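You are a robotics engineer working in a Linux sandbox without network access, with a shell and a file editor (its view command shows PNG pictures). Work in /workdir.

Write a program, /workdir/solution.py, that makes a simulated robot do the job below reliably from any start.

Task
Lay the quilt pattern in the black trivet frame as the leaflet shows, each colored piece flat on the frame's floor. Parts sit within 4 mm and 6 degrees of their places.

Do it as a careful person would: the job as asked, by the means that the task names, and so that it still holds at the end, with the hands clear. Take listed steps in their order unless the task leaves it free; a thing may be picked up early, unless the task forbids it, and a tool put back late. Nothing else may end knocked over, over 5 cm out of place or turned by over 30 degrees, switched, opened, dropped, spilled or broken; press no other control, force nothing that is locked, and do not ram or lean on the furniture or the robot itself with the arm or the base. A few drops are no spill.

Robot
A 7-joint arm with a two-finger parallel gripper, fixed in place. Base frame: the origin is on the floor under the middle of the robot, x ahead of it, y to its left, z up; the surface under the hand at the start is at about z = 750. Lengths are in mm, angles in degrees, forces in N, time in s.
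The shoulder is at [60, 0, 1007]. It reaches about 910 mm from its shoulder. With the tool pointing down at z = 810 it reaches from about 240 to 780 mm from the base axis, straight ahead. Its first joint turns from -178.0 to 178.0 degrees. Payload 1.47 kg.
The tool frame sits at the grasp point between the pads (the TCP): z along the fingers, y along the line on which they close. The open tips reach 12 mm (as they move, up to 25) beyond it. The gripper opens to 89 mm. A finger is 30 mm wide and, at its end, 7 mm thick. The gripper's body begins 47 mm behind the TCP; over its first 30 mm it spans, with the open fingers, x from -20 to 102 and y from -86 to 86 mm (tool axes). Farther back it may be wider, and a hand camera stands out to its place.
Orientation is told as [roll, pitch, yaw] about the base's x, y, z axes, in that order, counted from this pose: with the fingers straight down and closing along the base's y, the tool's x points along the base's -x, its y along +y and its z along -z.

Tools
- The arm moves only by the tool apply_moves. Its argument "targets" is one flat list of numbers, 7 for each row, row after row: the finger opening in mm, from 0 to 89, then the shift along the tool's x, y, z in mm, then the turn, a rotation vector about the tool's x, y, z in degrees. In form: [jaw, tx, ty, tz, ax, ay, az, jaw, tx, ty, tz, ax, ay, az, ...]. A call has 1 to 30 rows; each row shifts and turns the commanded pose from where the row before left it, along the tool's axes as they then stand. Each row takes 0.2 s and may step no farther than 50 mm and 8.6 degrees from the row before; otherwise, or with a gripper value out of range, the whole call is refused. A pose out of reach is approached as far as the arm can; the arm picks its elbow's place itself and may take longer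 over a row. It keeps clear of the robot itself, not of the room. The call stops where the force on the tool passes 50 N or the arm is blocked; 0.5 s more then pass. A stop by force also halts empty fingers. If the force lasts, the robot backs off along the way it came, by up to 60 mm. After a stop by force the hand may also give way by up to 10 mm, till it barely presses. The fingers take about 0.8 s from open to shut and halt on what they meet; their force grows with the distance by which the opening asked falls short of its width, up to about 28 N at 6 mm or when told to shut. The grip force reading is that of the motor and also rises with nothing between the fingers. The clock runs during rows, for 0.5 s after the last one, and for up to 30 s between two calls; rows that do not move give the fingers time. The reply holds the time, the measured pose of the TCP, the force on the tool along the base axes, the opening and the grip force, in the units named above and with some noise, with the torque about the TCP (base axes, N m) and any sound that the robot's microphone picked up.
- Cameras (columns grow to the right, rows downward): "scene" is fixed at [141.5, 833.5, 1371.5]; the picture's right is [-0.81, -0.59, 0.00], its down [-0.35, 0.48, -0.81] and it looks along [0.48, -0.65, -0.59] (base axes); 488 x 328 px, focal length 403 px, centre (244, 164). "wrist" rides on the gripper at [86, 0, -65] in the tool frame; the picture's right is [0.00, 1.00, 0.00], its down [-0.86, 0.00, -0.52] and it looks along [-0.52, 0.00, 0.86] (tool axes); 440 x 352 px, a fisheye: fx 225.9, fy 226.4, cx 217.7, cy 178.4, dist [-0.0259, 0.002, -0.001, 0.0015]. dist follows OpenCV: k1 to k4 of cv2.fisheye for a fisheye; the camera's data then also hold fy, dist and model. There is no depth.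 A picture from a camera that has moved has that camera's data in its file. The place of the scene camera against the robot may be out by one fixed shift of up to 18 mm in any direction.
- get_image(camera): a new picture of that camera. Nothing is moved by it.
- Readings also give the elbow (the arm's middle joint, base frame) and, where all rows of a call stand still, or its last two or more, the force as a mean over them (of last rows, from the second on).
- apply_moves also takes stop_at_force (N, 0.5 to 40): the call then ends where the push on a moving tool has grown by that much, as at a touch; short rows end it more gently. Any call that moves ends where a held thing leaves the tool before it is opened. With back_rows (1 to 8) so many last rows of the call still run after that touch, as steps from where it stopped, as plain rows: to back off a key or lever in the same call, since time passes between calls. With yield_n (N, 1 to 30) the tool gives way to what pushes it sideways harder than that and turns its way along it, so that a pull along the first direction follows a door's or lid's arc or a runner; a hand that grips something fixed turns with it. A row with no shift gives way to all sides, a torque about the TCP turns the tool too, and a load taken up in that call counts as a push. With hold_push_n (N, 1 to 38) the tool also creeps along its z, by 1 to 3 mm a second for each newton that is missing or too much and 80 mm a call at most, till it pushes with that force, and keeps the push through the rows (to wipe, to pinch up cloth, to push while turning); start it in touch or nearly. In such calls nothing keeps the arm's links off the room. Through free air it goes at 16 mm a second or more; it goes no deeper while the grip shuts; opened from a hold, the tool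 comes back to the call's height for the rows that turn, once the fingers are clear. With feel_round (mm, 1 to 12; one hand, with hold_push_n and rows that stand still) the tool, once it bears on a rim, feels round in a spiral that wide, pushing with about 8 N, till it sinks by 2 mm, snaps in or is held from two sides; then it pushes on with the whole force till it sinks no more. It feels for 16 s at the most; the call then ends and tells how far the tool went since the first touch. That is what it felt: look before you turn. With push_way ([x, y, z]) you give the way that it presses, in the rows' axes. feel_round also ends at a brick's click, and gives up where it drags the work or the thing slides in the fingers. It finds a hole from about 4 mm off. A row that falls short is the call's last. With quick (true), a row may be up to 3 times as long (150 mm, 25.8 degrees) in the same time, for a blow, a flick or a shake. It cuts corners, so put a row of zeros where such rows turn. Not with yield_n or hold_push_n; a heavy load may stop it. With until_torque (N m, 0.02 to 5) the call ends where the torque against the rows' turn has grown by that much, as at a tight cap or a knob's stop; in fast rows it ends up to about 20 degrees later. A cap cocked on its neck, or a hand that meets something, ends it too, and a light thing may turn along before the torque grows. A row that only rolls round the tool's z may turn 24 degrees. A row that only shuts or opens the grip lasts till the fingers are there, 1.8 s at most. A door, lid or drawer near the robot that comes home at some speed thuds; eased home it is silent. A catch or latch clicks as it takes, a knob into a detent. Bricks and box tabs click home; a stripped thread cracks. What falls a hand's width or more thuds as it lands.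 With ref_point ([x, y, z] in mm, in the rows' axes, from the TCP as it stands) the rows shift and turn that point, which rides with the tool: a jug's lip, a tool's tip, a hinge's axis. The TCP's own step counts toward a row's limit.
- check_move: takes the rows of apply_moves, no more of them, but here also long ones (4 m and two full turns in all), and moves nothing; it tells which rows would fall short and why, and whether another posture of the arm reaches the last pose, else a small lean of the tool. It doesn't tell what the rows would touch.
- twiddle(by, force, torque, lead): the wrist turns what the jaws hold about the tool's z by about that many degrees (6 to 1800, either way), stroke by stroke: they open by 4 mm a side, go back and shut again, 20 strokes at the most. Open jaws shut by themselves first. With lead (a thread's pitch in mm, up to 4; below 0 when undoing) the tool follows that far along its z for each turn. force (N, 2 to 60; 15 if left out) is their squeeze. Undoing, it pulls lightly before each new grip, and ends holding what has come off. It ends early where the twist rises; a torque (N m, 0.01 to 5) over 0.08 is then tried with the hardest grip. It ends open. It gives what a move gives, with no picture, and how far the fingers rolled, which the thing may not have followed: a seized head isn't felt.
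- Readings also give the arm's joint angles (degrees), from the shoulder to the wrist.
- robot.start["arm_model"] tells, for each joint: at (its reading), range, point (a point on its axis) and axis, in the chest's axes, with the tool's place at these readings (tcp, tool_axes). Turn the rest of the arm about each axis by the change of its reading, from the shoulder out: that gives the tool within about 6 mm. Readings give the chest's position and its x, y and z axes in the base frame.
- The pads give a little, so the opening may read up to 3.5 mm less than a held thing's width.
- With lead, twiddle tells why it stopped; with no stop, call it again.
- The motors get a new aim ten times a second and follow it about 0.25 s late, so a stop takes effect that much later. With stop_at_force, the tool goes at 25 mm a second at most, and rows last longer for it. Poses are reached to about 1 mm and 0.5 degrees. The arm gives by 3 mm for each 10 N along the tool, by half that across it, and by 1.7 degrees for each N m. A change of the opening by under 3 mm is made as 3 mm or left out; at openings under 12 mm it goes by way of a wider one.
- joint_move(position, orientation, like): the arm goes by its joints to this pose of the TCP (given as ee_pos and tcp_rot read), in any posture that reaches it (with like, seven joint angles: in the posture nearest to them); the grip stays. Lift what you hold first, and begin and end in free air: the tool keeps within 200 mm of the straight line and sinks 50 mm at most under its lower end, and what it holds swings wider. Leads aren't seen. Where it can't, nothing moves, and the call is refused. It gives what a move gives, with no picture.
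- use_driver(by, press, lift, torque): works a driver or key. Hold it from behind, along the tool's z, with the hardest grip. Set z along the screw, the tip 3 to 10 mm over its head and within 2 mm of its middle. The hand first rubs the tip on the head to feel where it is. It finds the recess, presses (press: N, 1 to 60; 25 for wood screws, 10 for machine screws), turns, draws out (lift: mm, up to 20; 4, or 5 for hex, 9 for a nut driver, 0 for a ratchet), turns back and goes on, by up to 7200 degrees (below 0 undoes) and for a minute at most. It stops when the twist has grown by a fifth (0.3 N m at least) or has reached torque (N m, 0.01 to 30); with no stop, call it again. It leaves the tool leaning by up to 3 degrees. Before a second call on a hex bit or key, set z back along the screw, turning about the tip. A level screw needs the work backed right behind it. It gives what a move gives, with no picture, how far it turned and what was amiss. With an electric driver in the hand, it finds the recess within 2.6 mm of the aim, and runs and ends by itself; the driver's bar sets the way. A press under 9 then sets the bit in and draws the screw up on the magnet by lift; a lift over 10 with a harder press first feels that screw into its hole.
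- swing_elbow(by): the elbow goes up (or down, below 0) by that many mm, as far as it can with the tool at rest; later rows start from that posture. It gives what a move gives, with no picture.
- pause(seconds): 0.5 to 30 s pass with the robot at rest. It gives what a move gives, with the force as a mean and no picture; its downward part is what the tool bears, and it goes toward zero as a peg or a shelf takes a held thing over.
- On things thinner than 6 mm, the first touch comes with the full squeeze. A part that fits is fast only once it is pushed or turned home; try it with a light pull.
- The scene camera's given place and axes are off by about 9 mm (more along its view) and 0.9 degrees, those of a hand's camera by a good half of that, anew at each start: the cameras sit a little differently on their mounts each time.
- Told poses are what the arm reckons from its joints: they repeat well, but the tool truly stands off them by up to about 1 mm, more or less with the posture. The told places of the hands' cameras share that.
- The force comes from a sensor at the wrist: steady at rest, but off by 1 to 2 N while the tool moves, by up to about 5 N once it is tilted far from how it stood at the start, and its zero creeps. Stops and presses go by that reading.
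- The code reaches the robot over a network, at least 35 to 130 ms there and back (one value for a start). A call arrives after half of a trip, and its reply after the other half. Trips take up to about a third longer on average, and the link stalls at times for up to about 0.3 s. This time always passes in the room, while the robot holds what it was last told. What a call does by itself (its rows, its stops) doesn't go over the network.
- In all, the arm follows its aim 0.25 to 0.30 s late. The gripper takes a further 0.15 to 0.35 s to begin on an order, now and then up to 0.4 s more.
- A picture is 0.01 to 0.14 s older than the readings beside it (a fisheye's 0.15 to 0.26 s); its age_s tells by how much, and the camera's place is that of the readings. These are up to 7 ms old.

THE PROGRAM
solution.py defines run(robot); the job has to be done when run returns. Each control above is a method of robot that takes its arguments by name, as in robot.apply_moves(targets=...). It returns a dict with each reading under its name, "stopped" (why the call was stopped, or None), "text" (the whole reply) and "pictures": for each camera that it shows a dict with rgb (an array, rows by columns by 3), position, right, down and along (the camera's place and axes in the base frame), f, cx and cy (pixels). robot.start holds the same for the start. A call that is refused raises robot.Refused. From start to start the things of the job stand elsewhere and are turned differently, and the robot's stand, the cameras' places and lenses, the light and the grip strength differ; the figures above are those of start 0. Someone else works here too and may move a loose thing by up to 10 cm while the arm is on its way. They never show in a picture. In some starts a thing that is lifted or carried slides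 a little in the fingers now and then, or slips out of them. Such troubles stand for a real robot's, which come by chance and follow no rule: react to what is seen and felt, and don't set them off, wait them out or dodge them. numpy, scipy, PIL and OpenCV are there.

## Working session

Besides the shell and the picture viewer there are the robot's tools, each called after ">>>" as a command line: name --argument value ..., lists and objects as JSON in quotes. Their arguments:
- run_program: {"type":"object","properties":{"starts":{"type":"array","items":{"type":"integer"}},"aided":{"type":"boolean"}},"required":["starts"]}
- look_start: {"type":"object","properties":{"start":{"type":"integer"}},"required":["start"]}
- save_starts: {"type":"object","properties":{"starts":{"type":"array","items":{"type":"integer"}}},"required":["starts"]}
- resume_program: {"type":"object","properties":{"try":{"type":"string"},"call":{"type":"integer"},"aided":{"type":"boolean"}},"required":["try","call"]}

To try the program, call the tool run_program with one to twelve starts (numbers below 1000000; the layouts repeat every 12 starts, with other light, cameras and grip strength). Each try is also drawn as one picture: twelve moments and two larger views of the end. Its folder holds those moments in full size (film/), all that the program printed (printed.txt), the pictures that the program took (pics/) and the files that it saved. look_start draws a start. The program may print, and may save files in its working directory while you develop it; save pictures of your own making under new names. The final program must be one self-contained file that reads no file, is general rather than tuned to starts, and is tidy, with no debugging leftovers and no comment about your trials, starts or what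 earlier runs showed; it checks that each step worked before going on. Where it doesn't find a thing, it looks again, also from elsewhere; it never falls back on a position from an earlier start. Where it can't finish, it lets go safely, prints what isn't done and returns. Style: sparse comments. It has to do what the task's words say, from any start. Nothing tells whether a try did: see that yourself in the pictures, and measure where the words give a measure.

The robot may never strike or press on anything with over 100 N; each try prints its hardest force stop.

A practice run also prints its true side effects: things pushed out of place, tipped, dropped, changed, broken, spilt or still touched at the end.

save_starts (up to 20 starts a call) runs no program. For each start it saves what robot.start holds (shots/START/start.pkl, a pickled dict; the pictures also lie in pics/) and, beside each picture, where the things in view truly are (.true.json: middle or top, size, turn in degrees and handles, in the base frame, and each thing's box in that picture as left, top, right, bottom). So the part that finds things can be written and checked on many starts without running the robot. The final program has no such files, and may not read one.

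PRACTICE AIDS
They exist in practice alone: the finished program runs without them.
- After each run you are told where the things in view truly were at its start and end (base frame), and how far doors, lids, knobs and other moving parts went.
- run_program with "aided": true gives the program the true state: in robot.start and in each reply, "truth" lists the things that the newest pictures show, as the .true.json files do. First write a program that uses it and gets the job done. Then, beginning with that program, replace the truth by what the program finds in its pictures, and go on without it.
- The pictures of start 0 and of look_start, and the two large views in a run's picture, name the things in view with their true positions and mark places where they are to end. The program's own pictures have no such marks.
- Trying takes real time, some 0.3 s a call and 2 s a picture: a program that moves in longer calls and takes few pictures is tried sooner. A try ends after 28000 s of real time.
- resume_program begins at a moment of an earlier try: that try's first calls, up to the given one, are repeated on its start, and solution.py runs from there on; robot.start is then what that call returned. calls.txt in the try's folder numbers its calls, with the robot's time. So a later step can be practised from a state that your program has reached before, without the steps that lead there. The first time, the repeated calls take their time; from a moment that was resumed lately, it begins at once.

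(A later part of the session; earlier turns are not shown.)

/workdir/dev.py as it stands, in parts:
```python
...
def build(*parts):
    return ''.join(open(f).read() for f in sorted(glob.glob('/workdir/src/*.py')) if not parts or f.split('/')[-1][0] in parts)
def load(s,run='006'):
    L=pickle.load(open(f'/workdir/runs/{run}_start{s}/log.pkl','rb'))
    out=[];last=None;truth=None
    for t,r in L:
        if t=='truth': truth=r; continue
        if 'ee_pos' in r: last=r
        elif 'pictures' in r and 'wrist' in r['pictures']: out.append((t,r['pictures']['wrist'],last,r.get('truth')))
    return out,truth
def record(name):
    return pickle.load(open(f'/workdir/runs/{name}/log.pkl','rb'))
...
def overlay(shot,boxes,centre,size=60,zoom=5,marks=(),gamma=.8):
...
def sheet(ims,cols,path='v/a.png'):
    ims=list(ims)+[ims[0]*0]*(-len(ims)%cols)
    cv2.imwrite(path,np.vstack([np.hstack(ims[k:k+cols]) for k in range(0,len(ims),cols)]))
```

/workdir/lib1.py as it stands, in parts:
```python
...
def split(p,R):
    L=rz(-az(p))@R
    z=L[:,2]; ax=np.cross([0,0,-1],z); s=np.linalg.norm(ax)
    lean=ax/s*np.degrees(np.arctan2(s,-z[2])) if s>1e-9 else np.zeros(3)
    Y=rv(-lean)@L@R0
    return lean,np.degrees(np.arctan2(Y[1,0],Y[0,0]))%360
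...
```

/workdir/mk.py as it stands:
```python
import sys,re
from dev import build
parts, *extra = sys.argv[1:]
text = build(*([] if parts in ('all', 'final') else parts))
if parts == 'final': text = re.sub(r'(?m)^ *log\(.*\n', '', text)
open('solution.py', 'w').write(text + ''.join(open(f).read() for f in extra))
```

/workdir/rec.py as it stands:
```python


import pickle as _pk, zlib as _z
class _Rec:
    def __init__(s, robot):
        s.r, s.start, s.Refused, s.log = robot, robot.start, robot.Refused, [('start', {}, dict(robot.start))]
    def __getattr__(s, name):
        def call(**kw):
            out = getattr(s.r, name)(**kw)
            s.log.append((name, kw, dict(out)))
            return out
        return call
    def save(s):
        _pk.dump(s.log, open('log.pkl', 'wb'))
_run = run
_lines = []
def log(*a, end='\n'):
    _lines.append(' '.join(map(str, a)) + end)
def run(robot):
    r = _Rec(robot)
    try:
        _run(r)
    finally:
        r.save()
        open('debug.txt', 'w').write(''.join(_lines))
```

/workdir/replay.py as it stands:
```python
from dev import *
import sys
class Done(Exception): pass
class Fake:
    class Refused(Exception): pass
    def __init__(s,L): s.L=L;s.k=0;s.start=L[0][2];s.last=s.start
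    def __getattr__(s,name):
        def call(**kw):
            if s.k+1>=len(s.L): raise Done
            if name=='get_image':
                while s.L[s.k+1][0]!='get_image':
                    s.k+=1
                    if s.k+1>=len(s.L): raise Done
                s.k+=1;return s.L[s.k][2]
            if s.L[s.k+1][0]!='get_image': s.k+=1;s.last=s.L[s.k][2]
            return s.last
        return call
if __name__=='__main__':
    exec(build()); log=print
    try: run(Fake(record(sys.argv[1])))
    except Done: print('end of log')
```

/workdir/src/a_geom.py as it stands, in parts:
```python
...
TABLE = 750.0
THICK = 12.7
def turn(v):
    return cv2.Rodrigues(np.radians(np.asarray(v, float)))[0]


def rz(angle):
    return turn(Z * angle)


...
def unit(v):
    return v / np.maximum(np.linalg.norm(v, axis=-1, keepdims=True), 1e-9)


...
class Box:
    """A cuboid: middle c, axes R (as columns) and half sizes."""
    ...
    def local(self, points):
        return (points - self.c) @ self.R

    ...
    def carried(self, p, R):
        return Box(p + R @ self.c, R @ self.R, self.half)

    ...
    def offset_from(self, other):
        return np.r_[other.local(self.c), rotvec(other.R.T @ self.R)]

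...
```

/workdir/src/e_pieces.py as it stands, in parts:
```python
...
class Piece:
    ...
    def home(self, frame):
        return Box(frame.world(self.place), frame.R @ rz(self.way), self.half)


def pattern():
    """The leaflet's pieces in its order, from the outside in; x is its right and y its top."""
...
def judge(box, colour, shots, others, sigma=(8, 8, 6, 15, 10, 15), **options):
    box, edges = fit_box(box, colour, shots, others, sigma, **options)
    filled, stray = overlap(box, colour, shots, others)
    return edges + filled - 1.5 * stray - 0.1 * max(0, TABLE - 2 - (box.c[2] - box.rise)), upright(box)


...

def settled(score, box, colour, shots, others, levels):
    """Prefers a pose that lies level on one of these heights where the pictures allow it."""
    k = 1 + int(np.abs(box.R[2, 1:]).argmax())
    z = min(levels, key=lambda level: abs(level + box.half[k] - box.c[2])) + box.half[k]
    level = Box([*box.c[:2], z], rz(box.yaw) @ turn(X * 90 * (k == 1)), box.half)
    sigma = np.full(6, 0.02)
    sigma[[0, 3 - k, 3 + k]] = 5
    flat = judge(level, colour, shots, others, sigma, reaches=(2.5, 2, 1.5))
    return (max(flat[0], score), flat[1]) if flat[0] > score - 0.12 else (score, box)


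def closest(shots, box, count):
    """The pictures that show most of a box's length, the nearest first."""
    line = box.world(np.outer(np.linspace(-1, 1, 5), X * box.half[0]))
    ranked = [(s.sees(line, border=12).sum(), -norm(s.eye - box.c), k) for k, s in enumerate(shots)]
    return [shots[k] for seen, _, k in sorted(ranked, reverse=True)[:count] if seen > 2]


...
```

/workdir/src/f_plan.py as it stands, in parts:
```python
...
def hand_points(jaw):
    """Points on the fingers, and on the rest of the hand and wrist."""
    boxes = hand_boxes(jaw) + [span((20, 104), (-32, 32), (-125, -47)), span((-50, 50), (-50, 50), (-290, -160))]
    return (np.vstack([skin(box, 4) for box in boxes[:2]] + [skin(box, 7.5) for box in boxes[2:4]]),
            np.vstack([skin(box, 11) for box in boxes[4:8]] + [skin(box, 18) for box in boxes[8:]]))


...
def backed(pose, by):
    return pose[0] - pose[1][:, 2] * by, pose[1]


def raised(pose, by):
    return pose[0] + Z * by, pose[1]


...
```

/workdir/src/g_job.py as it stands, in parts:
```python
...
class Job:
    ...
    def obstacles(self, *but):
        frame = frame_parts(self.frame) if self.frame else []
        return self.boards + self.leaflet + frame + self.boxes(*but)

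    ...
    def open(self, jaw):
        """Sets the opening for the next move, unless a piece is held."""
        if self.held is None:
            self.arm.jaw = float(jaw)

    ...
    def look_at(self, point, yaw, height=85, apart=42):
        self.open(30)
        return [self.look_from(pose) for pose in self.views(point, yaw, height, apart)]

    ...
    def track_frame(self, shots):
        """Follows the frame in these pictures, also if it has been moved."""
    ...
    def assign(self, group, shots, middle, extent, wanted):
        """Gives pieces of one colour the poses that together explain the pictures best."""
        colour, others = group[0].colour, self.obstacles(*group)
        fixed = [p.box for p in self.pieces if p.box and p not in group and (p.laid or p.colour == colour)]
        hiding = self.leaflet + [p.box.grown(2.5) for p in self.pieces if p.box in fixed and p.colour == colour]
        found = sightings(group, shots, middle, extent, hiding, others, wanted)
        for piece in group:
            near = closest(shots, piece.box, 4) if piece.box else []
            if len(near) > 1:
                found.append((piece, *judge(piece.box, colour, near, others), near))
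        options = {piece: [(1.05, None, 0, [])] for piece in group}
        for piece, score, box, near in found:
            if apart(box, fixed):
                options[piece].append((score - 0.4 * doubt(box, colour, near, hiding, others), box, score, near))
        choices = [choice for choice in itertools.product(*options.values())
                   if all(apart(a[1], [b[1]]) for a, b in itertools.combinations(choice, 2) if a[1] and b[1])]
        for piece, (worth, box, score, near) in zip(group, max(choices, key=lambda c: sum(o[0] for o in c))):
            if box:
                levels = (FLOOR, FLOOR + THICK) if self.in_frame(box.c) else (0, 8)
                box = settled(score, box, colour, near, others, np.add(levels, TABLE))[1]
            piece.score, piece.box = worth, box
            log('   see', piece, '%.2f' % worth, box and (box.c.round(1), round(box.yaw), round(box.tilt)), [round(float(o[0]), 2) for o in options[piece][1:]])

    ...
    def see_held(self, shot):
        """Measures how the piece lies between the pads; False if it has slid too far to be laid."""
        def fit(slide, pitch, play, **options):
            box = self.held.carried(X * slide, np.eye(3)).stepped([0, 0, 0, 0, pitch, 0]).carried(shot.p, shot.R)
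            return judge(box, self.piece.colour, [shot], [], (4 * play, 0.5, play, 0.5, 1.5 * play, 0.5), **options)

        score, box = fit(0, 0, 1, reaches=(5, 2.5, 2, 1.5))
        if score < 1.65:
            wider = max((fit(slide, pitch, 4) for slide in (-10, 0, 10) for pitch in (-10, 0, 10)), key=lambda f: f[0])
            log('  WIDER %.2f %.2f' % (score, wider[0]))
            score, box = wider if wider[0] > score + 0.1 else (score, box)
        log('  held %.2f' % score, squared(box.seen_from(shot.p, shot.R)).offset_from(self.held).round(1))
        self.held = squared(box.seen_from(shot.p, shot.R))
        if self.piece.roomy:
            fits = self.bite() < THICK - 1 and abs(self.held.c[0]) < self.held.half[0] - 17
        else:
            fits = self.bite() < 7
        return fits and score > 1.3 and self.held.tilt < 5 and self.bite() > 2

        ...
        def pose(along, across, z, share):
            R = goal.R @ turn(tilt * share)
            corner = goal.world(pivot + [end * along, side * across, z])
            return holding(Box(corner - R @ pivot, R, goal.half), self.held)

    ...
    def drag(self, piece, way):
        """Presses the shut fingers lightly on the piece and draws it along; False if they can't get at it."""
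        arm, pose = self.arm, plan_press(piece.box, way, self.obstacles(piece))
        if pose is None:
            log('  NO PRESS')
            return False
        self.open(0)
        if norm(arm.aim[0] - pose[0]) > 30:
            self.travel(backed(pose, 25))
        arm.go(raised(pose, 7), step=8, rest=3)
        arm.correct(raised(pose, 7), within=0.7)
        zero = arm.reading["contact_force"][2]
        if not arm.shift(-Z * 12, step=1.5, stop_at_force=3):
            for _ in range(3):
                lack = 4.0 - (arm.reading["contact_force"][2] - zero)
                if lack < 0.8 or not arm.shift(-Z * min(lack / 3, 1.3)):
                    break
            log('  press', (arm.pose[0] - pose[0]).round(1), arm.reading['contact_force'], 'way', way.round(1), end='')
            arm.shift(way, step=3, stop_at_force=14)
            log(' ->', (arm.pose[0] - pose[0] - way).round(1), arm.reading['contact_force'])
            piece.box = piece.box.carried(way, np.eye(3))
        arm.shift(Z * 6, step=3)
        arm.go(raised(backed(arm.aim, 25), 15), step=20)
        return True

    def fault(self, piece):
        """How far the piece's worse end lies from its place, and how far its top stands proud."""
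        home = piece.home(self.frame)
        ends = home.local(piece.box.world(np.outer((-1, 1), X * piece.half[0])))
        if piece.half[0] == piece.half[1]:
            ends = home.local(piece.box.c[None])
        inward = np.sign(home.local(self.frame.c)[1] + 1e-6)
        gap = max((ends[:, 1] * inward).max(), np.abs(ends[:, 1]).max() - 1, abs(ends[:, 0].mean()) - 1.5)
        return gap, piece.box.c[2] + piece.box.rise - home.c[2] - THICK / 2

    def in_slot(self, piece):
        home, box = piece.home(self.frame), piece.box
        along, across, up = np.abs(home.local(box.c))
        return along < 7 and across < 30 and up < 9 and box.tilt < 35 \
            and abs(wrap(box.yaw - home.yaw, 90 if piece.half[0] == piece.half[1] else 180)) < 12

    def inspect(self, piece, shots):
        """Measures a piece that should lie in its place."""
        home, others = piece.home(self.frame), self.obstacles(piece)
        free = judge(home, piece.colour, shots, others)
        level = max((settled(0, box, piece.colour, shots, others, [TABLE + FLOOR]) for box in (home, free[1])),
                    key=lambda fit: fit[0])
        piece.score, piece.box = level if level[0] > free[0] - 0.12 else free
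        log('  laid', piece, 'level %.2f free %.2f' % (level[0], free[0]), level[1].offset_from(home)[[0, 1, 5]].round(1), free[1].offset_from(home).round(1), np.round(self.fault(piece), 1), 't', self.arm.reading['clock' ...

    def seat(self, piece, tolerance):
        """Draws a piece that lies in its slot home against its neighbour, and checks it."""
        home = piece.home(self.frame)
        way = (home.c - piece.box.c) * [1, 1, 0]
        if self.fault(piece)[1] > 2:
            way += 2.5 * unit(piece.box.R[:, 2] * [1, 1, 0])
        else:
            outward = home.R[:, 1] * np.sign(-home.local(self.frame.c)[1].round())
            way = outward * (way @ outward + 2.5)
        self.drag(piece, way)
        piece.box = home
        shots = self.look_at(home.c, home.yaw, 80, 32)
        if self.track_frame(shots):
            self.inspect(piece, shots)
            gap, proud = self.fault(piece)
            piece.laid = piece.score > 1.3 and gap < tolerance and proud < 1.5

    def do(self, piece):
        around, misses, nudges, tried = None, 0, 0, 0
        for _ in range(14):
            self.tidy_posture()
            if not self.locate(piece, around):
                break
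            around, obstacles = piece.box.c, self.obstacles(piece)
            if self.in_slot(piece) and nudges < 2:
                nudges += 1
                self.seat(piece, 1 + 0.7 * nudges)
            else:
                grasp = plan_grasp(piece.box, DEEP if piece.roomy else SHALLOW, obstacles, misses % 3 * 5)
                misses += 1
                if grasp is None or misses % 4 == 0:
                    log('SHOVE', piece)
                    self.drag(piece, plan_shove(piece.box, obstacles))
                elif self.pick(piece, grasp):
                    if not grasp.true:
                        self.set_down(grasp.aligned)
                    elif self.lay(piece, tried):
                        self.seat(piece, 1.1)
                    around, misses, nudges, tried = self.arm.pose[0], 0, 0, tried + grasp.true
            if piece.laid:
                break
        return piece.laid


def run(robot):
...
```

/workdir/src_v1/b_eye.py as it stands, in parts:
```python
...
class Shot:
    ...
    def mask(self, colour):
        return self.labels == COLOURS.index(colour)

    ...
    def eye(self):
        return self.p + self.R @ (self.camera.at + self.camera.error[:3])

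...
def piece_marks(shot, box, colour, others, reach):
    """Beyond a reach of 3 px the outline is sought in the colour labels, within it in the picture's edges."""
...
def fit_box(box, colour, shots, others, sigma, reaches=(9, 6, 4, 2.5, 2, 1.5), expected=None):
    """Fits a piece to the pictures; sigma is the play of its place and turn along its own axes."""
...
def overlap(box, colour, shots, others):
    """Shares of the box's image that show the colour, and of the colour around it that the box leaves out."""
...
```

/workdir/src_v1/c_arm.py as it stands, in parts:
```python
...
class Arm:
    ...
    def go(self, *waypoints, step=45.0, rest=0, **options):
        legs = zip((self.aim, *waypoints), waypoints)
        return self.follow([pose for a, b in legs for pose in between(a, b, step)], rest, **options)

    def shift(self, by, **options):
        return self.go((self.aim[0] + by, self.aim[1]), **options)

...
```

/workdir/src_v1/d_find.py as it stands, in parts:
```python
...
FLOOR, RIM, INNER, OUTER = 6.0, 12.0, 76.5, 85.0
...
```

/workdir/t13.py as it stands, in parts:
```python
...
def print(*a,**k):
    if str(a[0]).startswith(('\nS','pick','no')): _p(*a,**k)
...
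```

```bash
cd /workdir && grep -v '^      \[' runs/015_start0/debug.txt | sed 's/  frame [^a-zA-Z]*\([a-zA-Z]\)/ \1/g' | grep -E 'laid|SHOVE|CAUGHT|LOST|NO PRESS|blocked|WIDER|set down|posture|calib' | cut -c1-190 | head -60
```

```text
calibrated 0.8976897689768977 [-3.28 -5.12  9.41 -0.51  0.05  0.22] [570.5 109.3 750. ] -90.0
SHOVE purple 152 mm piece
 laid purple 152 mm piece level 1.71 free 1.60 [0.7 0.2 0.1] [-0.2  0.3 -0.6  1.7 -0.4 -0.1] [-0.1 -0. ] t 155.4
  WIDER 1.63 1.70
 WIDER 1.48 1.54
 laid purple 136 mm piece level 1.68 free 1.69 [-0.9 -0.8 -0.9] [ 1.3 -1.1  0.1 -3.   0.6 -0.9] [ 1.9 -0. ] t 197.3
 laid purple 136 mm piece level 1.62 free 1.64 [-0.7  0.  -0.3] [-0.8 -0.1  0.2 -1.5  0.4 -0.3] [0.3 0. ] t 218.4
 laid orange 136 mm piece level 1.59 free 1.63 [-0.3  0.1  0. ] [-0.3  0.3  0.4  2.1 -0.4  0. ] [0.2 0. ] t 265.5
 laid orange 120 mm piece level 1.67 free 1.81 [ 0.1  0.3 -0. ] [ 0.   0.5  1.2 -1.3  0.  -0. ] [0.5 1.4] t 309.7
 laid green 120 mm piece level 1.64 free 1.76 [ 1.1  0.2 -0. ] [ 1.1  0.3 -1.  -0.2 -0.3 -0.1] [-0.2 -0.6] t 350.7
 WIDER 1.53 1.54
 laid green 104 mm piece level 1.54 free 1.62 [-0.3 -0.2 -0.3] [ 0.8 -0.8 -0.1 -9.1  0.3 -0.2] [ 0.5 -0. ] t 401.4
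  set down False [356. 298. 782.] [ 0.4 -0.2  0.1] [-0.3, -1.1, 0.3] [85.6, 17.2, -30.0, 134.4, -29.8, 40.5, 125.7]
 laid cream 104 mm piece level 1.63 free 1.69 [-1.8  0.2  0. ] [-0.3 -0.3 -0.2 -6.2  0.   0. ] [ 0.3 -0. ] t 485.4
  set down False [382. 177. 782.] [-0.1  0.5  0.1] [0.2, -1.1, 0.3] [63.5, 1.7, -24.7, 156.4, -96.8, 30.8, 144.5]
  posture [65.2, -15.3, -20.8, 162.0, -80.0, 39.3, 127.5]
 laid cream 88 mm piece level 1.77 free 1.86 [ 1.1 -0.   0. ] [ 1.2 -0.1  0.5 -2.2  0.4 -0.1] [-0.  0.] t 565.9
 laid blue 88 mm piece level 1.62 free 1.67 [0.4 0.2 0.2] [ 0.1  0.5 -0.2  4.4 -0.5 -0.1] [0. 0.] t 616.7
 WIDER 1.43 1.46
 laid blue 72 mm piece level 1.56 free 1.59 [-1.1  0.4  0.2] [-1.   0.6  0.4  6.1  0.3 -0.1] [-0.3  0. ] t 660.9
 laid pink 72 mm piece level 1.55 free 1.63 [-1.2 -0.3 -0.2] [-0.9 -0.6 -0.3 -7.9  0.3 -0.1] [-0.2 -0. ] t 703.9
 laid pink 56 mm piece level 1.67 free 1.65 [-0.7 -0.2 -0.2] [-1.8 -0.2  0.6 -2.6  2.5 -0.5] [-0.1  0. ] t 755.3
  set down False [360. 264. 782.] [-0.  -0.4  0.1] [-0.5, -1.8, 0.7] [63.0, 9.2, -16.4, 141.7, -23.5, 33.2, 114.9]
 laid teal 56 mm piece level 1.65 free 1.68 [ 0.8  0.6 -0.2] [ 0.6  0.7  0.6  4.1  0.1 -0.1] [-0.3  0. ] t 825.3
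 WIDER 1.32 1.27
 laid teal 40 mm piece level 1.51 free 1.67 [ 1.1  0.7 -0.6] [ 2.6  1.8  1.2 10.3  3.8 -2.5] [1.5 3.9] t 872.8
 laid teal 40 mm piece level 1.63 free 1.63 [-0.7 -3.2 -0.6] [-0.9 -3.4 -0.1 -1.9  1.1 -0.3] [ 3.4 -0. ] t 889.4
 laid teal 40 mm piece level 1.51 free 1.56 [-0.2  0.6 -0.1] [ 1.1  1.7  2.  10.   7.4 -3.7] [-0.4 -0. ] t 906.6
 laid yellow 40 mm piece level 1.64 free 1.66 [-1.  -0.6 -0.3] [-0.7 -0.5 -0.3  1.2 -1.  -0.1] [-0.3 -0. ] t 954.4
  WIDER 0.14 0.39
 set down False [365.  96. 782.] [-0.3  0.4  3.1] [-0.1, -1.1, 0.4] [45.2, -5.1, -24.8, 157.5, -23.7, 30.5, 116.4]
  WIDER 0.21 0.43
 set down False [365.  97. 781.] [ 0.5 -0.2  3.8] [-0.1, -1.2, 0.6] [54.2, -5.6, -34.1, 157.3, -26.2, 31.0, 118.2]
  WIDER -0.18 0.35
 set down False [362.  81. 789.] [ 0.1  0.  -6. ] [-0.5, -1.1, 0.3] [136.1, 13.0, -116.3, 159.7, 25.1, 28.7, -18.0]
  posture [144.8, 29.4, -127.3, 156.3, 32.1, 47.6, -24.3]
  WIDER 0.10 0.24
 set down False [365.  97. 786.] [-1.1  0.5 -1.5] [-0.3, -1.2, 0.1] [19.9, -4.4, 2.3, 157.3, -22.6, 31.0, 117.2]
  WIDER 0.76 0.86
 set down False [370.  83. 784.] [ 0.5 -0.1 -0.3] [-0.5, -1.3, 0.9] [65.4, -8.5, -53.2, 158.7, -15.5, 27.5, 11.2]
  WIDER 0.88 0.87
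 set down False [370.  83. 784.] [ 0.2 -0.4 -0.4] [-0.7, -0.6, 1.0] [68.6, -8.8, -56.8, 158.5, -15.7, 27.8, 11.3]
  WIDER 0.07 0.78
 set down False [365.  99. 781.] [-0.8  0.7  3.9] [-0.2, -1.6, -0.2] [61.1, -5.1, -38.8, 156.5, -30.4, 33.0, 123.7]
  WIDER -0.17 0.58
 set down False [362.  81. 786.] [-0.1 -0.5 -1. ] [-0.6, -1.6, 0.7] [119.7, 7.4, -103.1, 152.3, 11.5, 39.5, -8.6]
  posture [132.3, 23.0, -117.4, 147.4, 23.6, 56.3, -19.1]
  WIDER 0.73 0.40
 set down False [370.  83. 784.] [ 0.3 -0.  -0.1] [-0.8, -1.1, 0.2] [13.6, -5.0, 1.3, 158.5, 1.0, 27.4, -0.7]
  WIDER 0.16 0.35
 set down False [359.  80. 783.] [-0.6  0.5  0.2] [-0.8, -1.0, 0.0] [12.3, -7.6, 3.1, 161.8, 0.7, 25.5, -0.4]
  WIDER 0.21 0.40
 set down False [365.  97. 781.] [ 0.1 -0.3  3.4] [-1.3, -1.6, 1.1] [16.8, -4.8, 4.2, 157.9, -19.3, 29.4, 112.7]
  WIDER 0.20 0.42
 set down False [365.  97. 781.] [0.1 0.5 3.1] [-0.6, -1.7, 0.4] [68.0, -6.5, -48.2, 157.1, -29.5, 31.6, 121.1]
  WIDER -0.25 0.79
 set down False [365.  99. 781.] [ 0.2 -0.1  3.6] [-0.7, -1.6, 0.0] [84.1, -7.9, -62.6, 155.8, -36.8, 35.3, 128.6]
  posture [79.0, -24.3, -52.5, 152.4, -40.7, 54.4, 132.1]
  WIDER 0.10 0.25
 set down False [364. 100. 783.] [-0.7  1.7  1. ] [-0.7, -1.4, 0.0] [31.6, -3.9, -7.8, 156.6, -27.5, 32.6, 123.0]
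```

```bash
cd /workdir && awk '/pick yellow 40/{f=1} f' runs/015_start0/debug.txt | cut -c1-170 | head -70
```

```text
pick yellow 40 mm piece true True True lean [ 0. -0.  0.] 98 jaw 30 fill 1.00 0.00
  width 15.6 err [ 0.  -0.1  0.4] [-0.6, -1.3, 0.2] held [-0.1 -0.  27.5]
  held 1.86 [ 0.2 -0.1 -0.2  0.   0.5 -0. ]
  frame 0.84 [0.4 0.1] -0.18  held 1.88 [-0.  -0.   0.6  0.   1.6  0. ]
  frame 0.78 [ 0.2 -0.2] 0.02      [ 1.2 -2.5  9.4  1. ] True [ 0.9 -2.2 10. ] [-0.3  0.4  0.1]
      [ 2.  -2.5  9.4  1. ] True [ 1.6 -2.7 10.3] [1.  0.1 0.5]
      [ 2.8 -2.5  9.4  1. ] True [ 1.8 -2.7 10.4] [1.3 0.2 0.6]
      [ 3.6 -2.5  9.4  1. ] True [ 2.  -2.8 10.4] [ 2.5 -0.1  0.8]
      [ 3.1 -2.5  8.7  0. ] True [ 2.1 -3.4  9.9] [ 2.6 -0.1  0.4]
      [ 2.6 -2.5  2.6  0. ] True [ 2.1 -3.7  5.1] [ 3.  -0.3  2.9]
  press [-0.1 -0.1 -0.2] [-1.9, -1.2, 5.2] way [-6. -0. -0.] -> [ 0.6 -0.2 -0.3] [1.1, -0.7, 3.5]
  frame 0.76 [-0.5 -0.1] 0.08  laid yellow 40 mm piece level 1.64 free 1.66 [-1.  -0.6 -0.3] [-0.7 -0.5 -0.3  1.2 -1.  -0.1] [-0.3 -0. ] t 954.4
   see yellow 24 mm piece 1.74 (array([525.8, 256. , 764.3]), 85, 0) [1.74, 1.74]
pick yellow 24 mm piece true True True lean [-0. -0.  0.] 236 jaw 30 fill 1.00 0.00
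  width 15.6 err [0.  0.4 0.2] [-0.5, -1.0, 0.3] held [-0.3 -0.  27.3]
  WIDER 0.14 0.39
  held 0.39 [10. -0. -0. -0. 10. -0.]
  frame 0.78 [0.4 0.2] -0.12  set down False [365.  96. 782.] [-0.3  0.4  3.1] [-0.1, -1.1, 0.4] [45.2, -5.1, -24.8, 157.5, -23.7, 30.5, 116.4]
   see yellow 24 mm piece 1.70 (array([365.6,  93. , 756.3]), 105, 0) [1.7, 1.05]
pick yellow 24 mm piece true True True lean [-0.  0.  0.] 269 jaw 30 fill 1.00 0.00
  width 15.6 err [-0.2  0.3  0.2] [-0.2, -1.2, 0.1] held [-0.4  0.  27.3]
  WIDER 0.21 0.43
  held 0.43 [10. -0.  0. -0. 10. -0.]
  frame 0.76 [0.2 0.2] -0.01  set down False [365.  97. 781.] [ 0.5 -0.2  3.8] [-0.1, -1.2, 0.6] [54.2, -5.6, -34.1, 157.3, -26.2, 31.0, 118.2]
   see yellow 24 mm piece 1.69 (array([366.7,  93.1, 756.4]), 104, 0) [1.69, 1.69]
pick yellow 24 mm piece true True True lean [ 0.  0. -0.] 267 jaw 30 fill 1.00 0.00
  width 15.6 err [-0.   0.3 -0.5] [-0.6, -0.7, 0.2] held [-0.5 -0.  26.6]
  WIDER -0.18 0.35
  held 0.35 [ 7.9  0.3 -5.9 -0.  -0.5  0.1]
  frame 0.73 [-0.3  0.4] 0.16  set down False [362.  81. 789.] [ 0.1  0.  -6. ] [-0.5, -1.1, 0.3] [136.1, 13.0, -116.3, 159.7, 25.1, 28.7, -18.0]
  posture [144.8, 29.4, -127.3, 156.3, 32.1, 47.6, -24.3]
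   see yellow 24 mm piece 1.77 (array([362.1,  81.1, 756.3]), 15, 0) [1.77, 1.77]
pick yellow 24 mm piece true True True lean [-0.  0.  0.] 180 jaw 30 fill 1.00 0.00
  width 15.6 err [ 0.2 -0.3 -0.3] [-0.3, -1.0, 0.3] held [-0.  -0.  26.8]
  WIDER 0.10 0.24
  held 0.24 [ 8.4  0.2 -5.5  0.1 12.3  0. ]
  frame 0.78 [ 0.2 -0.3] -0.19  set down False [365.  97. 786.] [-1.1  0.5 -1.5] [-0.3, -1.2, 0.1] [19.9, -4.4, 2.3, 157.3, -22.6, 31.0, 117.2]
   see yellow 24 mm piece 1.77 (array([364.7,  93. , 756.3]), 106, 0) [1.77, 1.69]
pick yellow 24 mm piece true True True lean [-0. -0.  0.] 269 jaw 30 fill 1.00 0.00
  width 15.6 err [ 0.2 -0.4  0.6] [-0.2, -1.2, 0.0] held [ 0.4 -0.  27.7]
  WIDER 0.76 0.86
  held 0.76 [-0.7 -0.  -0.3  0.  -0.4  0. ]
  frame 0.73 [ 0.6 -0.5] -0.02  set down False [370.  83. 784.] [ 0.5 -0.1 -0.3] [-0.5, -1.3, 0.9] [65.4, -8.5, -53.2, 158.7, -15.5, 27.5, 11.2]
   see yellow 24 mm piece 1.76 (array([370.4,  83. , 756.3]), 14, 0) [1.76, 1.76]
pick yellow 24 mm piece true True True lean [-0.  0.  0.] 179 jaw 30 fill 1.00 0.00
  width 15.6 err [-0.4 -0.   0.1] [-0.4, -1.0, 0.3] held [ 0.4  0.  27.2]
  WIDER 0.88 0.87
  held 0.88 [-0.7 -0.  -0.3 -0.  -0.7 -0. ]
  frame 0.74 [-0.3  0.5] 0.02  set down False [370.  83. 784.] [ 0.2 -0.4 -0.4] [-0.7, -0.6, 1.0] [68.6, -8.8, -56.8, 158.5, -15.7, 27.8, 11.3]
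   see yellow 24 mm piece 1.74 (array([369.5,  83.7, 756.4]), 15, 0) [1.74, 1.74]
pick yellow 24 mm piece true True True lean [-0.  0.  0.] 180 jaw 30 fill 1.00 0.00
  width 15.6 err [-0.1 -0.  -0.6] [-0.5, -0.9, 0.3] held [ 0.1 -0.  26.5]
  WIDER 0.07 0.78
  held 0.78 [10.8 -0.1 -1.  -0.  13.1 -0. ]
  frame 0.75 [-0.1 -0.2] 0.05  set down False [365.  99. 781.] [-0.8  0.7  3.9] [-0.2, -1.6, -0.2] [61.1, -5.1, -38.8, 156.5, -30.4, 33.0, 123.7]
   see yellow 24 mm piece 1.70 (array([365. ,  94.9, 756.3]), 105, 0) [1.7, -0.14]
pick yellow 24 mm piece true True True lean [-0. -0.  0.] 268 jaw 30 fill 1.00 0.00
  width 15.6 err [-0.1 -0.2 -0. ] [-0.6, -1.3, 0.2] held [ 0.2  0.  27.1]
  WIDER -0.17 0.58
  held 0.58 [12.  -0.3 -0.5  0.  -9.7 -0.1]
  frame 0.76 [0.  0.4] 0.13  set down False [362.  81. 786.] [-0.1 -0.5 -1. ] [-0.6, -1.6, 0.7] [119.7, 7.4, -103.1, 152.3, 11.5, 39.5, -8.6]
  posture [132.3, 23.0, -117.4, 147.4, 23.6, 56.3, -19.1]
   see yellow 24 mm piece 1.75 (array([357.7,  79.1, 756.4]), 16, 0) [1.75, 1.74]
pick yellow 24 mm piece true True True lean [-0.  0.  0.] 181 jaw 30 fill 1.00 0.00
  width 15.6 err [-0.6  0.  -0.2] [-0.7, -1.2, -0.1] held [ 0.7  0.  26.9]
  WIDER 0.73 0.40
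  held 0.73 [-0.9 -0.  -0.2 -0.  -0.8 -0. ]
  frame 0.78 [-0.1 -0.4] -0.21  set down False [370.  83. 784.] [ 0.3 -0.  -0.1] [-0.8, -1.1, 0.2] [13.6, -5.0, 1.3, 158.5, 1.0, 27.4, -0.7]
   see yellow 24 mm piece 1.74 (array([369.9,  83.4, 756.4]), 15, 0) [1.74, 1.74]
pick yellow 24 mm piece true True True lean [-0.  0.  0.] 180 jaw 30 fill 1.00 0.00
```

```bash
cd /workdir && cat > t14.py <<'E'
from dev import *
import replay,time,sys
exec(build())
def log(*a,**k): pass
H=[];I=[]
sh=Job.see_held;ins=Job.inspect
def see_held(s,shot):
    before=s.held;r=sh(s,shot);H.append((s.pieces.index(s.piece),shot,before,s.held,s.frame,s.obstacles()));return r
def inspect(s,piece,shots):
    ins(s,piece,shots);I.append((s.pieces.index(piece),shots,s.frame,piece.box,s.obstacles(piece)))
Job.see_held=see_held;Job.inspect=inspect
try: run(replay.Fake(record(sys.argv[1])))
except replay.Done: pass
for h in H: h[1].free=None;h[1].masked_for=None
for i in I:
    for x in i[1]: x.free=None;x.masked_for=None
pickle.dump((H[:44],I),open(f'v/hi_{sys.argv[1]}.pkl','wb'))
E
time python3 t14.py 015_start0 && cat > t15.py <<'E'
from dev import *
exec(build())
H,I=pickle.load(open('v/hi_015_start0.pkl','rb'));P=pattern()
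ims=[]
for k in [n for n,h in enumerate(H) if h[0]==15][:5:4]+[n for n,h in enumerate(H) if h[0]==13][1:2]:
    i,shot,b,a,F,_=H[k];box=b.carried(shot.p,shot.R)
    ims.append(overlay(shot,[box],box.c,50,4,[piece_marks(shot,box,P[i].colour,[],2)]))
    keep=shot.rgb.copy();shot.rgb=shot.mask(P[i].colour)[...,None]*np.float32([255,255,255])*.6+keep*.4;ims.append(overlay(shot,[box],box.c,50,4));shot.rgb=keep
for n in [n for n,x in enumerate(I) if x[0]==13][:1]:
    i,shots,F,box,others=I[n];home=P[i].home(F)
    for s in shots: ims.append(overlay(s,[home],home.c,50,4,[piece_marks(s,home,P[i].colour,others,2)]))
    keep=s.rgb.copy();s.rgb=s.mask(P[i].colour)[...,None]*np.float32([255,255,255])*.6+keep*.4;ims.append(overlay(s,[home],home.c,50,4));s.rgb=keep
sheet(ims,3)
E
python3 t15.py
```

```text
Not done: yellow 24 mm piece
real	1m1.135s
user	0m59.761s
sys	0m1.905s
```

View /workdir/v/a.png

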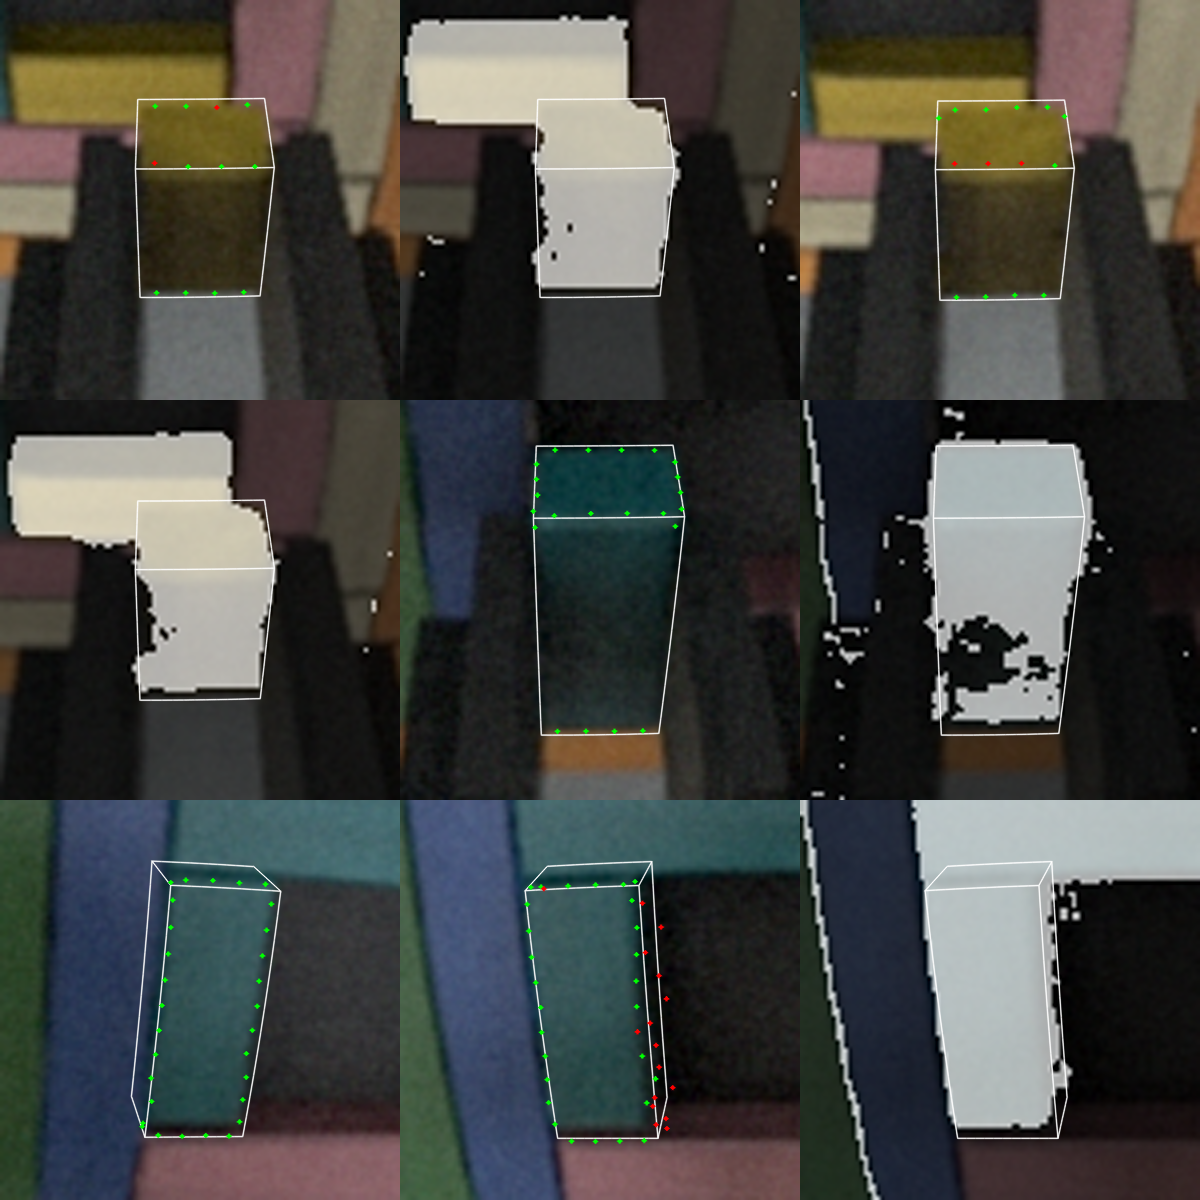

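```bash
cd /workdir && grep -E 'press' runs/015_start0/debug.txt | cut -c1-150; grep -E '^ +(frame.*)?\[' runs/015_start0/debug.txt | grep -E ' -2\. +0\. *\]| -2 +0\]' | cut -c1-150; grep -n -A3 'see purple 152' runs/015_start0/debug.txt | cut -c1-170 | head -24
```

```text
  press [0.9 0.4 0.9] [-0.5, -1.2, 3.8] way [-40.8  19.    0. ] -> [ 0.9  0.  -1.3] [0.0, -0.2, 0.0]
  press [ 0.6  0.2 -0.3] [0.1, 0.0, 3.6] way [19.7  0.   0. ] -> [-0.6 -0.1 -0.2] [-3.0, -0.4, 5.4]
  press [ 0.8 -0.  -0.1] [-1.5, -1.2, 4.8] way [-0.1 20.5  0. ] -> [ 0.9 -1.3 -0.1] [-0.9, -2.5, 4.7]
  press [1.1 0.3 0.1] [-1.9, -1.1, 4.8] way [-0.   3.4  0. ] -> [ 0.8 -1.4 -0.2] [-1.4, -3.3, 4.8]
  press [-0.1 -0.2 -0.3] [-1.3, -0.4, 5.0] way [-20.8   0.   -0. ] -> [ 0.7  0.2 -0.2] [1.9, -1.5, 4.6]
  press [ 0.7  0.5 -0. ] [-2.0, -0.6, 5.0] way [  0.1 -20.5  -0. ] -> [ 1.1  2.3 -0. ] [-0.7, 2.0, 3.7]
  press [-0.2  0.3 -0.1] [-1.7, -0.7, 4.3] way [20.4  0.   0. ] -> [-0.7  0.8  0.1] [-2.8, 0.2, 4.2]
  press [ 0.3 -0.8  0.1] [-1.2, -2.1, 4.6] way [-0.  20.2  0. ] -> [ 0.9 -1.7 -0.2] [-1.0, -2.7, 4.8]
  press [ 0.7 -0.  -0.1] [-0.3, -0.1, 4.5] way [-20.6  -0.   -0. ] -> [ 2.  -0.2 -0.2] [1.6, -0.6, 3.7]
  press [-0.2  0.2 -0.1] [-0.1, -0.2, 4.0] way [ -0.  -19.8  -0. ] -> [-0.4  2.1 -0.1] [-1.1, 1.8, 4.5]
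  press [ 0.7  0.3 -0.2] [-1.7, -1.3, 5.0] way [20.1  0.   0. ] -> [-0.1  0.3 -0.2] [-3.5, -0.4, 5.6]
  press [ 0.6  0.5 -0.2] [-2.2, -1.1, 4.8] way [ 0.  20.7  0. ] -> [ 1.  -1.4 -0. ] [-0.9, -2.1, 4.3]
  press [ 0.   0.3 -0.3] [-1.8, -0.9, 4.8] way [-21.1   0.   -0. ] -> [1.4 0.1 0.1] [1.2, -0.9, 2.9]
  press [ 0.   0.2 -0.1] [-2.5, -1.2, 4.8] way [ -0.  -20.4  -0. ] -> [ 0.   1.8 -0. ] [-2.1, 0.8, 4.4]
  press [ 0.   0.5 -0.2] [-1.9, -1.1, 5.2] way [19.8  0.   0. ] -> [-1.3  0.3 -0.2] [-4.0, -1.4, 5.4]
  press [ 0.2 -0.3 -0.2] [-2.2, -1.9, 4.7] way [-0.  20.4  0. ] -> [ 0.3 -1.4 -0. ] [-0.2, -3.5, 3.7]
  press [-0.3  0.2 -1.4] [-2.1, -1.5, 4.8] way [-1.8 -3.9  0. ] -> [ 0.   1.2 -1.5] [0.2, 0.0, 3.8]
  press [ 0.4  0.1 -0.2] [-0.3, -0.5, 4.1] way [-0.   5.8  0. ] -> [ 1.2 -1.3 -0. ] [-1.5, -2.9, 4.8]
  press [-0.1 -0.1 -0.2] [-1.9, -1.2, 5.2] way [-6. -0. -0.] -> [ 0.6 -0.2 -0.3] [1.1, -0.7, 3.5]
      [  1. -18.  -2.   0.] True [  0.6 -17.3  -0.1] [1.1 0.5 2.8]
      [  0.8 -18.   -2.    0. ] False [  0.3 -18.    1. ] [0.7 0.3 0.4]
      [  1.7 -18.   -2.    0. ] True [  0.5 -18.5   0.6] [ 2.8 -0.5  4. ]
      [  0.8 -18.   -2.    0. ] False [  0.1 -18.3   0.7] [1.1 0.2 1. ]
      [  2.5 -18.   -2.    0. ] True [  0.9 -17.7   0.7] [2.8 1.1 3.7]
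      [  2.3 -18.   -2.    0. ] False [  1.3 -17.7   0.5] [1.2 0.3 0.1]
      [  1.7 -18.   -2.    0. ] False [  1.1 -18.5   0.7] [ 1.5 -0.1  0.9]
      [  0.9 -18.   -2.    0. ] False [  0.3 -17.7   0.7] [0.7 0.2 1.1]
      [  1.6 -18.   -2.    0. ] False [  1.1 -17.8   0.2] [1.9 0.2 0.9]
      [  1.6 -18.   -2.    0. ] False [  1.1 -18.3   0.5] [0.3 0.1 0.5]
      [  1.7 -18.   -2.    0. ] True [  0.9 -18.5  -0.1] [ 0.8 -1.4  3.4]
      [  2.4 -18.   -2.    0. ] False [  1.2 -17.9   0.4] [ 0.8 -0.1  1.4]
      [  2.6 -18.   -2.    0. ] True [  2.2 -17.4   0.7] [2.5 1.4 4.1]
      [  1.7 -18.   -2.    0. ] True [  1.7 -17.9  -0.1] [ 3.6 -1.4  3.1]
2:   see purple 152 mm piece 1.64 (array([539.3, 525.3, 759.5]), 170, 34) [1.23, 1.64]
3-   see purple 136 mm piece 1.84 (array([ 494.2, -137.1,  764.4]), 65, 0) [1.84, 1.13]
4-   see orange 136 mm piece 1.66 (array([ 564.3, -256.7,  764.3]), 101, 0) [1.11, 1.66]
5-   see orange 120 mm piece 1.46 (array([551.5, 342.2, 764.3]), 90, 0) [1.46, 1.11]
--
19:   see purple 152 mm piece 1.78 (array([540. , 525.2, 759. ]), 170, 36) [1.78, 1.78]
20-SHOVE purple 152 mm piece
21-  press [0.9 0.4 0.9] [-0.5, -1.2, 3.8] way [-40.8  19.    0. ] -> [ 0.9  0.  -1.3] [0.0, -0.2, 0.0]
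22:   see purple 152 mm piece 1.81 (array([539. , 531.7, 756.3]), 168, 0) [1.81, 0.14]
23:   see purple 152 mm piece 1.83 (array([538.8, 531.8, 756.4]), 168, 0) [1.83, 1.83]
24-pick purple 152 mm piece true True True lean [-0.  0.  0.] 118 jaw 23 fill 1.00 0.00
25-  width 15.6 err [0.5 0.3 0.3] [-0.2, -0.6, 0.0] held [17.5  0.  26. ]
26-  held 1.82 [-0.   0.1  0.2 -0.  -0.   0. ]
```

```bash
cd /workdir && cat > ed.py <<'E'
def sub(path, a, b):
    path='/workdir/src/'+[f for f in __import__('os').listdir('/workdir/src') if f.startswith(path)][0]
    s=open(path).read(); assert s.count(a)==1,(path,a,s.count(a)); open(path,'w').write(s.replace(a,b))
def cut(path, a, b, new):
    path='/workdir/src/'+[f for f in __import__('os').listdir('/workdir/src') if f.startswith(path)][0]
    s=open(path).read(); i=s.index(a); j=s.index(b,i) if b else len(s); open(path,'w').write(s[:i]+new+s[j:])
E
python3 - <<'E'
from ed import *
cut('e','def settled(','def closest(','''def levelled(box, colour, shots, others, level, **options):
    """The best pose near the box that lies level on a surface of that height."""
    k = 1 + int(np.abs(box.R[2, 1:]).argmax())
    box = Box([*box.c[:2], level + box.half[k]], rz(box.yaw) @ turn(X * 90 * (k == 1)), box.half)
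    sigma = np.full(6, 0.02)
    sigma[[0, 3 - k, 3 + k]] = 5
    return judge(box, colour, shots, others, sigma, **options)


def settled(score, box, colour, shots, others, levels):
    """Prefers a pose that lies level on one of these heights where the pictures allow it."""
    level = min(levels, key=lambda z: abs(z + 7 - box.c[2]))
    flat = levelled(box, colour, shots, others, level, reaches=(2.5, 2, 1.5))
    return flat[1] if flat[0] > score - 0.12 else box


''')
sub('g','np.add(levels, TABLE))[1]','np.add(levels, TABLE))')
sub('g','''            return judge(box, self.piece.colour, [shot], [], (4 * play, 0.5, play, 0.5, 1.5 * play, 0.5), **options)
''','''            box, edges = fit_box(box, colour, [shot], [], (4 * play, 0.5, play, 0.5, 1.5 * play, 0.5), **options)
            return edges + overlap(box, colour, [shot], [])[0], box
''')
sub('g','''        score, box = fit(0, 0, 1, reaches=(5, 2.5, 2, 1.5))
        if score < 1.65:''','''        colour = self.piece.colour
        score, box = fit(0, 0, 1, reaches=(2.5, 2, 1.5))
        if score < 1.55:''')
sub('g','''draws it along; False if they can't get at it."""''','''draws it along; gives the height that they end at."""''')
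sub('g','''            log('  NO PRESS')
            return False
''','''            log('  NO PRESS')
            return np.inf
''')
sub('g','''        zero = arm.reading["contact_force"][2]
''','''        zero, top = arm.reading["contact_force"][2], np.inf
''')
sub('g','''            piece.box = piece.box.carried(way, np.eye(3))
        arm.shift(Z * 6, step=3)
        arm.go(raised(backed(arm.aim, 25), 15), step=20)
        return True
''','''            top = arm.pose[0][2] + (hand_points(0)[0] @ arm.pose[1][2]).min()
        arm.shift(Z * 6, step=3)
        arm.go(raised(backed(arm.aim, 25), 15), step=20)
        return top
''')
cut('g','    def fault(self','    def in_slot','')
cut('g','    def inspect(self','    def do(self','''    def seat(self, piece, tolerance):
        """Draws a piece that lies in its slot home against its neighbour, and checks it by touch and sight."""
        home, box, flush = piece.home(self.frame), piece.box, TABLE + FLOOR + THICK
        inward = np.sign(home.local(self.frame.c)[1].round())
        way = (home.c - box.c) * [1, 1, 0]
        if box.c[2] + box.rise > flush + 3:
            way += 3 * unit(box.R[:, 2] * [1, 1, 0])
        else:
            way = home.R[:, 1] * (way @ home.R[:, 1] - 4.5 * inward)
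        top = self.drag(piece, way)
        piece.box = home
        shots = self.look_at(home.c, home.yaw, 80, 32)
        if self.track_frame(shots):
            home = piece.home(self.frame)
            piece.score, piece.box = levelled(home, piece.colour, shots, self.obstacles(piece), TABLE + FLOOR)
            along, across, _, _, _, twist = piece.box.offset_from(home)
            opening = across * inward + abs(np.radians(twist)) * piece.half[0]
            piece.laid = piece.score > 1.25 and top < flush + 1 and opening < tolerance and np.hypot(along, across) < 3.2
            log('  laid', piece, piece.laid, 'score %.2f along %.1f across %.1f twist %.1f open %.1f top %.1f' % (piece.score, along, across * inward, twist, opening, top - flush), 't', self.arm.reading['clock'])

''')
sub('g','self.seat(piece, 1 + 0.7 * nudges)','self.seat(piece, 1.2 + 0.6 * nudges)')
sub('g','self.seat(piece, 1.1)','self.seat(piece, 1.2)')
E
cat > rep.py <<'E'
import sys,glob,re
for d in sorted(glob.glob(f'runs/{sys.argv[1]}_start*'),key=lambda d:int(d.split('start')[1])):
    try: T=open(d+'/debug.txt').read()
    except OSError: print(d,'no debug'); continue
    print('==',d,'laid',len(re.findall(r'laid .* True',T)),'picks',T.count('pick '),'sweeps?',end=' ')
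    print(re.findall(r'calibrated (\d\.\d\d)',T), 'min frame', min(re.findall(r'frame (\d\.\d\d)',T),default=None))
    cur=''
    for l in T.split('\n'):
        l=re.sub(r'  frame \d\.\d\d \[[^\]]*\] \S+?(?=  |$|[a-zA-Z])','',l)
        m=re.match(r'pick (\w+ \d+)',l)
        if m: cur=m.group(1)
        if re.search(r'laid .* False|SHOVE|CAUGHT|LOST|NO PRESS|blocked|set down True|REFUSED',l) or re.search(r'width (0\.0|[1-9]\.\d) ',l) or (len(sys.argv)>2 and re.search(sys.argv[2],l)): print('  ',cur,'|',l.strip()[:130])
E
python3 mk.py all rec.py; python3 -c "import solution"
```

```text
(no output)
```

>>> run_program --starts '[0,1]'

```text
start 0: the program ran to its end; ended at 1094 s after 908 calls; force stops 0; side effects: none; picture: runs/016_start0/film.png
truly, at the start (base frame, mm): trivet frame middle [571.0, 110.0, 756.0], turned -90.0 degrees; square inlay block middle [683.0, -289.0, 763.0], turned 66.0 degrees; short inlay log middle [526.0, 257.0, 764.0], turned 84.0 degrees; long inlay log middle [573.0, -75.0, 764.0], turned -90.0 degrees; short inlay log middle [525.0, 467.0, 764.0], turned 143.0 degrees; long inlay log middle [670.0, 438.0, 764.0], turned -5.0 degrees; short inlay log middle [483.0, -250.0, 764.0], turned 103.0 degrees; long inlay log middle [601.0, 311.0, 764.0], turned -90.0 degrees; short inlay log middle [652.0, 245.0, 763.0], turned 82.0 degrees; long inlay log middle [704.0, -207.0, 764.0], turned 81.0 degrees; short inlay log middle [746.0, 379.0, 756.0], turned -103.0 degrees; long inlay log middle [684.0, 504.0, 764.0], turned -137.0 degrees; short inlay log middle [699.0, 335.0, 764.0], turned -90.0 degrees; long inlay log middle [632.0, -49.0, 764.0], turned 74.0 degrees; short inlay log middle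 [552.0, 343.0, 764.0], turned -90.0 degrees; long inlay log middle [565.0, -257.0, 764.0], turned -79.0 degrees
truly, at the end (base frame, mm): trivet frame middle [571.0, 110.0, 756.0], turned -90.0 degrees; square inlay block middle [572.0, 109.0, 762.0], turned 91.0 degrees; short inlay log middle [570.0, 89.0, 762.0], turned 0.0 degrees; long inlay log middle [550.0, 101.0, 762.0], turned -90.0 degrees; short inlay log middle [564.0, 131.0, 762.0], turned 180.0 degrees; long inlay log middle [592.0, 111.0, 762.0], turned -90.0 degrees; short inlay log middle [570.0, 73.0, 762.0], turned 180.0 degrees; long inlay log middle [534.0, 102.0, 762.0], turned -90.0 degrees; short inlay log middle [564.0, 147.0, 762.0], turned 0.0 degrees; long inlay log middle [608.0, 110.0, 762.0], turned -90.0 degrees; short inlay log middle [570.0, 57.0, 762.0], turned 180.0 degrees; long inlay log middle [518.0, 102.0, 762.0], turned -90.0 degrees; short inlay log middle [564.0, 163.0, 762.0], turned 180.0 degrees; long inlay log middle [624.0, 110.0, 762.0], turned 90.0 degrees; short inlay log middle [570.0, 42.0, 762.0], turned 180.0 degrees; long inlay log middle [503.0, 102.0, 762.0], turned 90.0 degrees

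start 1: the program ran to its end; ended at 992 s after 802 calls; force stops 0; side effects: none; picture: runs/016_start1/film.png
truly, at the start (base frame, mm): trivet frame middle [481.0, 102.0, 756.0], turned -150.0 degrees; square inlay block middle [632.0, -130.0, 764.0], turned -157.0 degrees; short inlay log middle [504.0, 274.0, 764.0], turned -90.0 degrees; long inlay log middle [461.0, -85.0, 758.0], turned 81.0 degrees; short inlay log middle [531.0, 523.0, 756.0], turned 175.0 degrees; long inlay log middle [706.0, 461.0, 764.0], turned 86.0 degrees; short inlay log middle [548.0, -303.0, 761.0], turned -133.0 degrees; long inlay log middle [602.0, 299.0, 764.0], turned -90.0 degrees; short inlay log middle [655.0, 247.0, 764.0], turned -107.0 degrees; long inlay log middle [705.0, -185.0, 764.0], turned -161.0 degrees; short inlay log middle [650.0, 421.0, 764.0], turned -90.0 degrees; long inlay log middle [590.0, 420.0, 764.0], turned -89.0 degrees; short inlay log middle [700.0, 323.0, 764.0], turned -90.0 degrees; long inlay log middle [660.0, -40.0, 764.0], turned -132.0 degrees; short inlay log middle [553.0, 330.0, 764.0], turned -90.0 degrees; long inlay log middle [589.0, -189.0, 764.0], turned -90.0 degrees
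truly, at the end (base frame, mm): trivet frame middle [481.0, 102.0, 756.0], turned -150.0 degrees; square inlay block middle [482.0, 103.0, 762.0], turned -60.0 degrees; short inlay log middle [491.0, 83.0, 762.0], turned -150.0 degrees; long inlay log middle [467.0, 84.0, 762.0], turned 120.0 degrees; short inlay log middle [464.0, 117.0, 762.0], turned -150.0 degrees; long inlay log middle [499.0, 114.0, 762.0], turned -60.0 degrees; short inlay log middle [500.0, 70.0, 762.0], turned -150.0 degrees; long inlay log middle [453.0, 76.0, 762.0], turned 120.0 degrees; short inlay log middle [456.0, 130.0, 762.0], turned -150.0 degrees; long inlay log middle [513.0, 121.0, 762.0], turned 120.0 degrees; short inlay log middle [508.0, 57.0, 762.0], turned -150.0 degrees; long inlay log middle [439.0, 69.0, 762.0], turned 120.0 degrees; short inlay log middle [448.0, 144.0, 762.0], turned -150.0 degrees; long inlay log middle [527.0, 128.0, 762.0], turned 120.0 degrees; short inlay log middle [515.0, 43.0, 762.0], turned -150.0 degrees; long inlay log middle [426.0, 61.0, 762.0], turned -60.0 degrees
```

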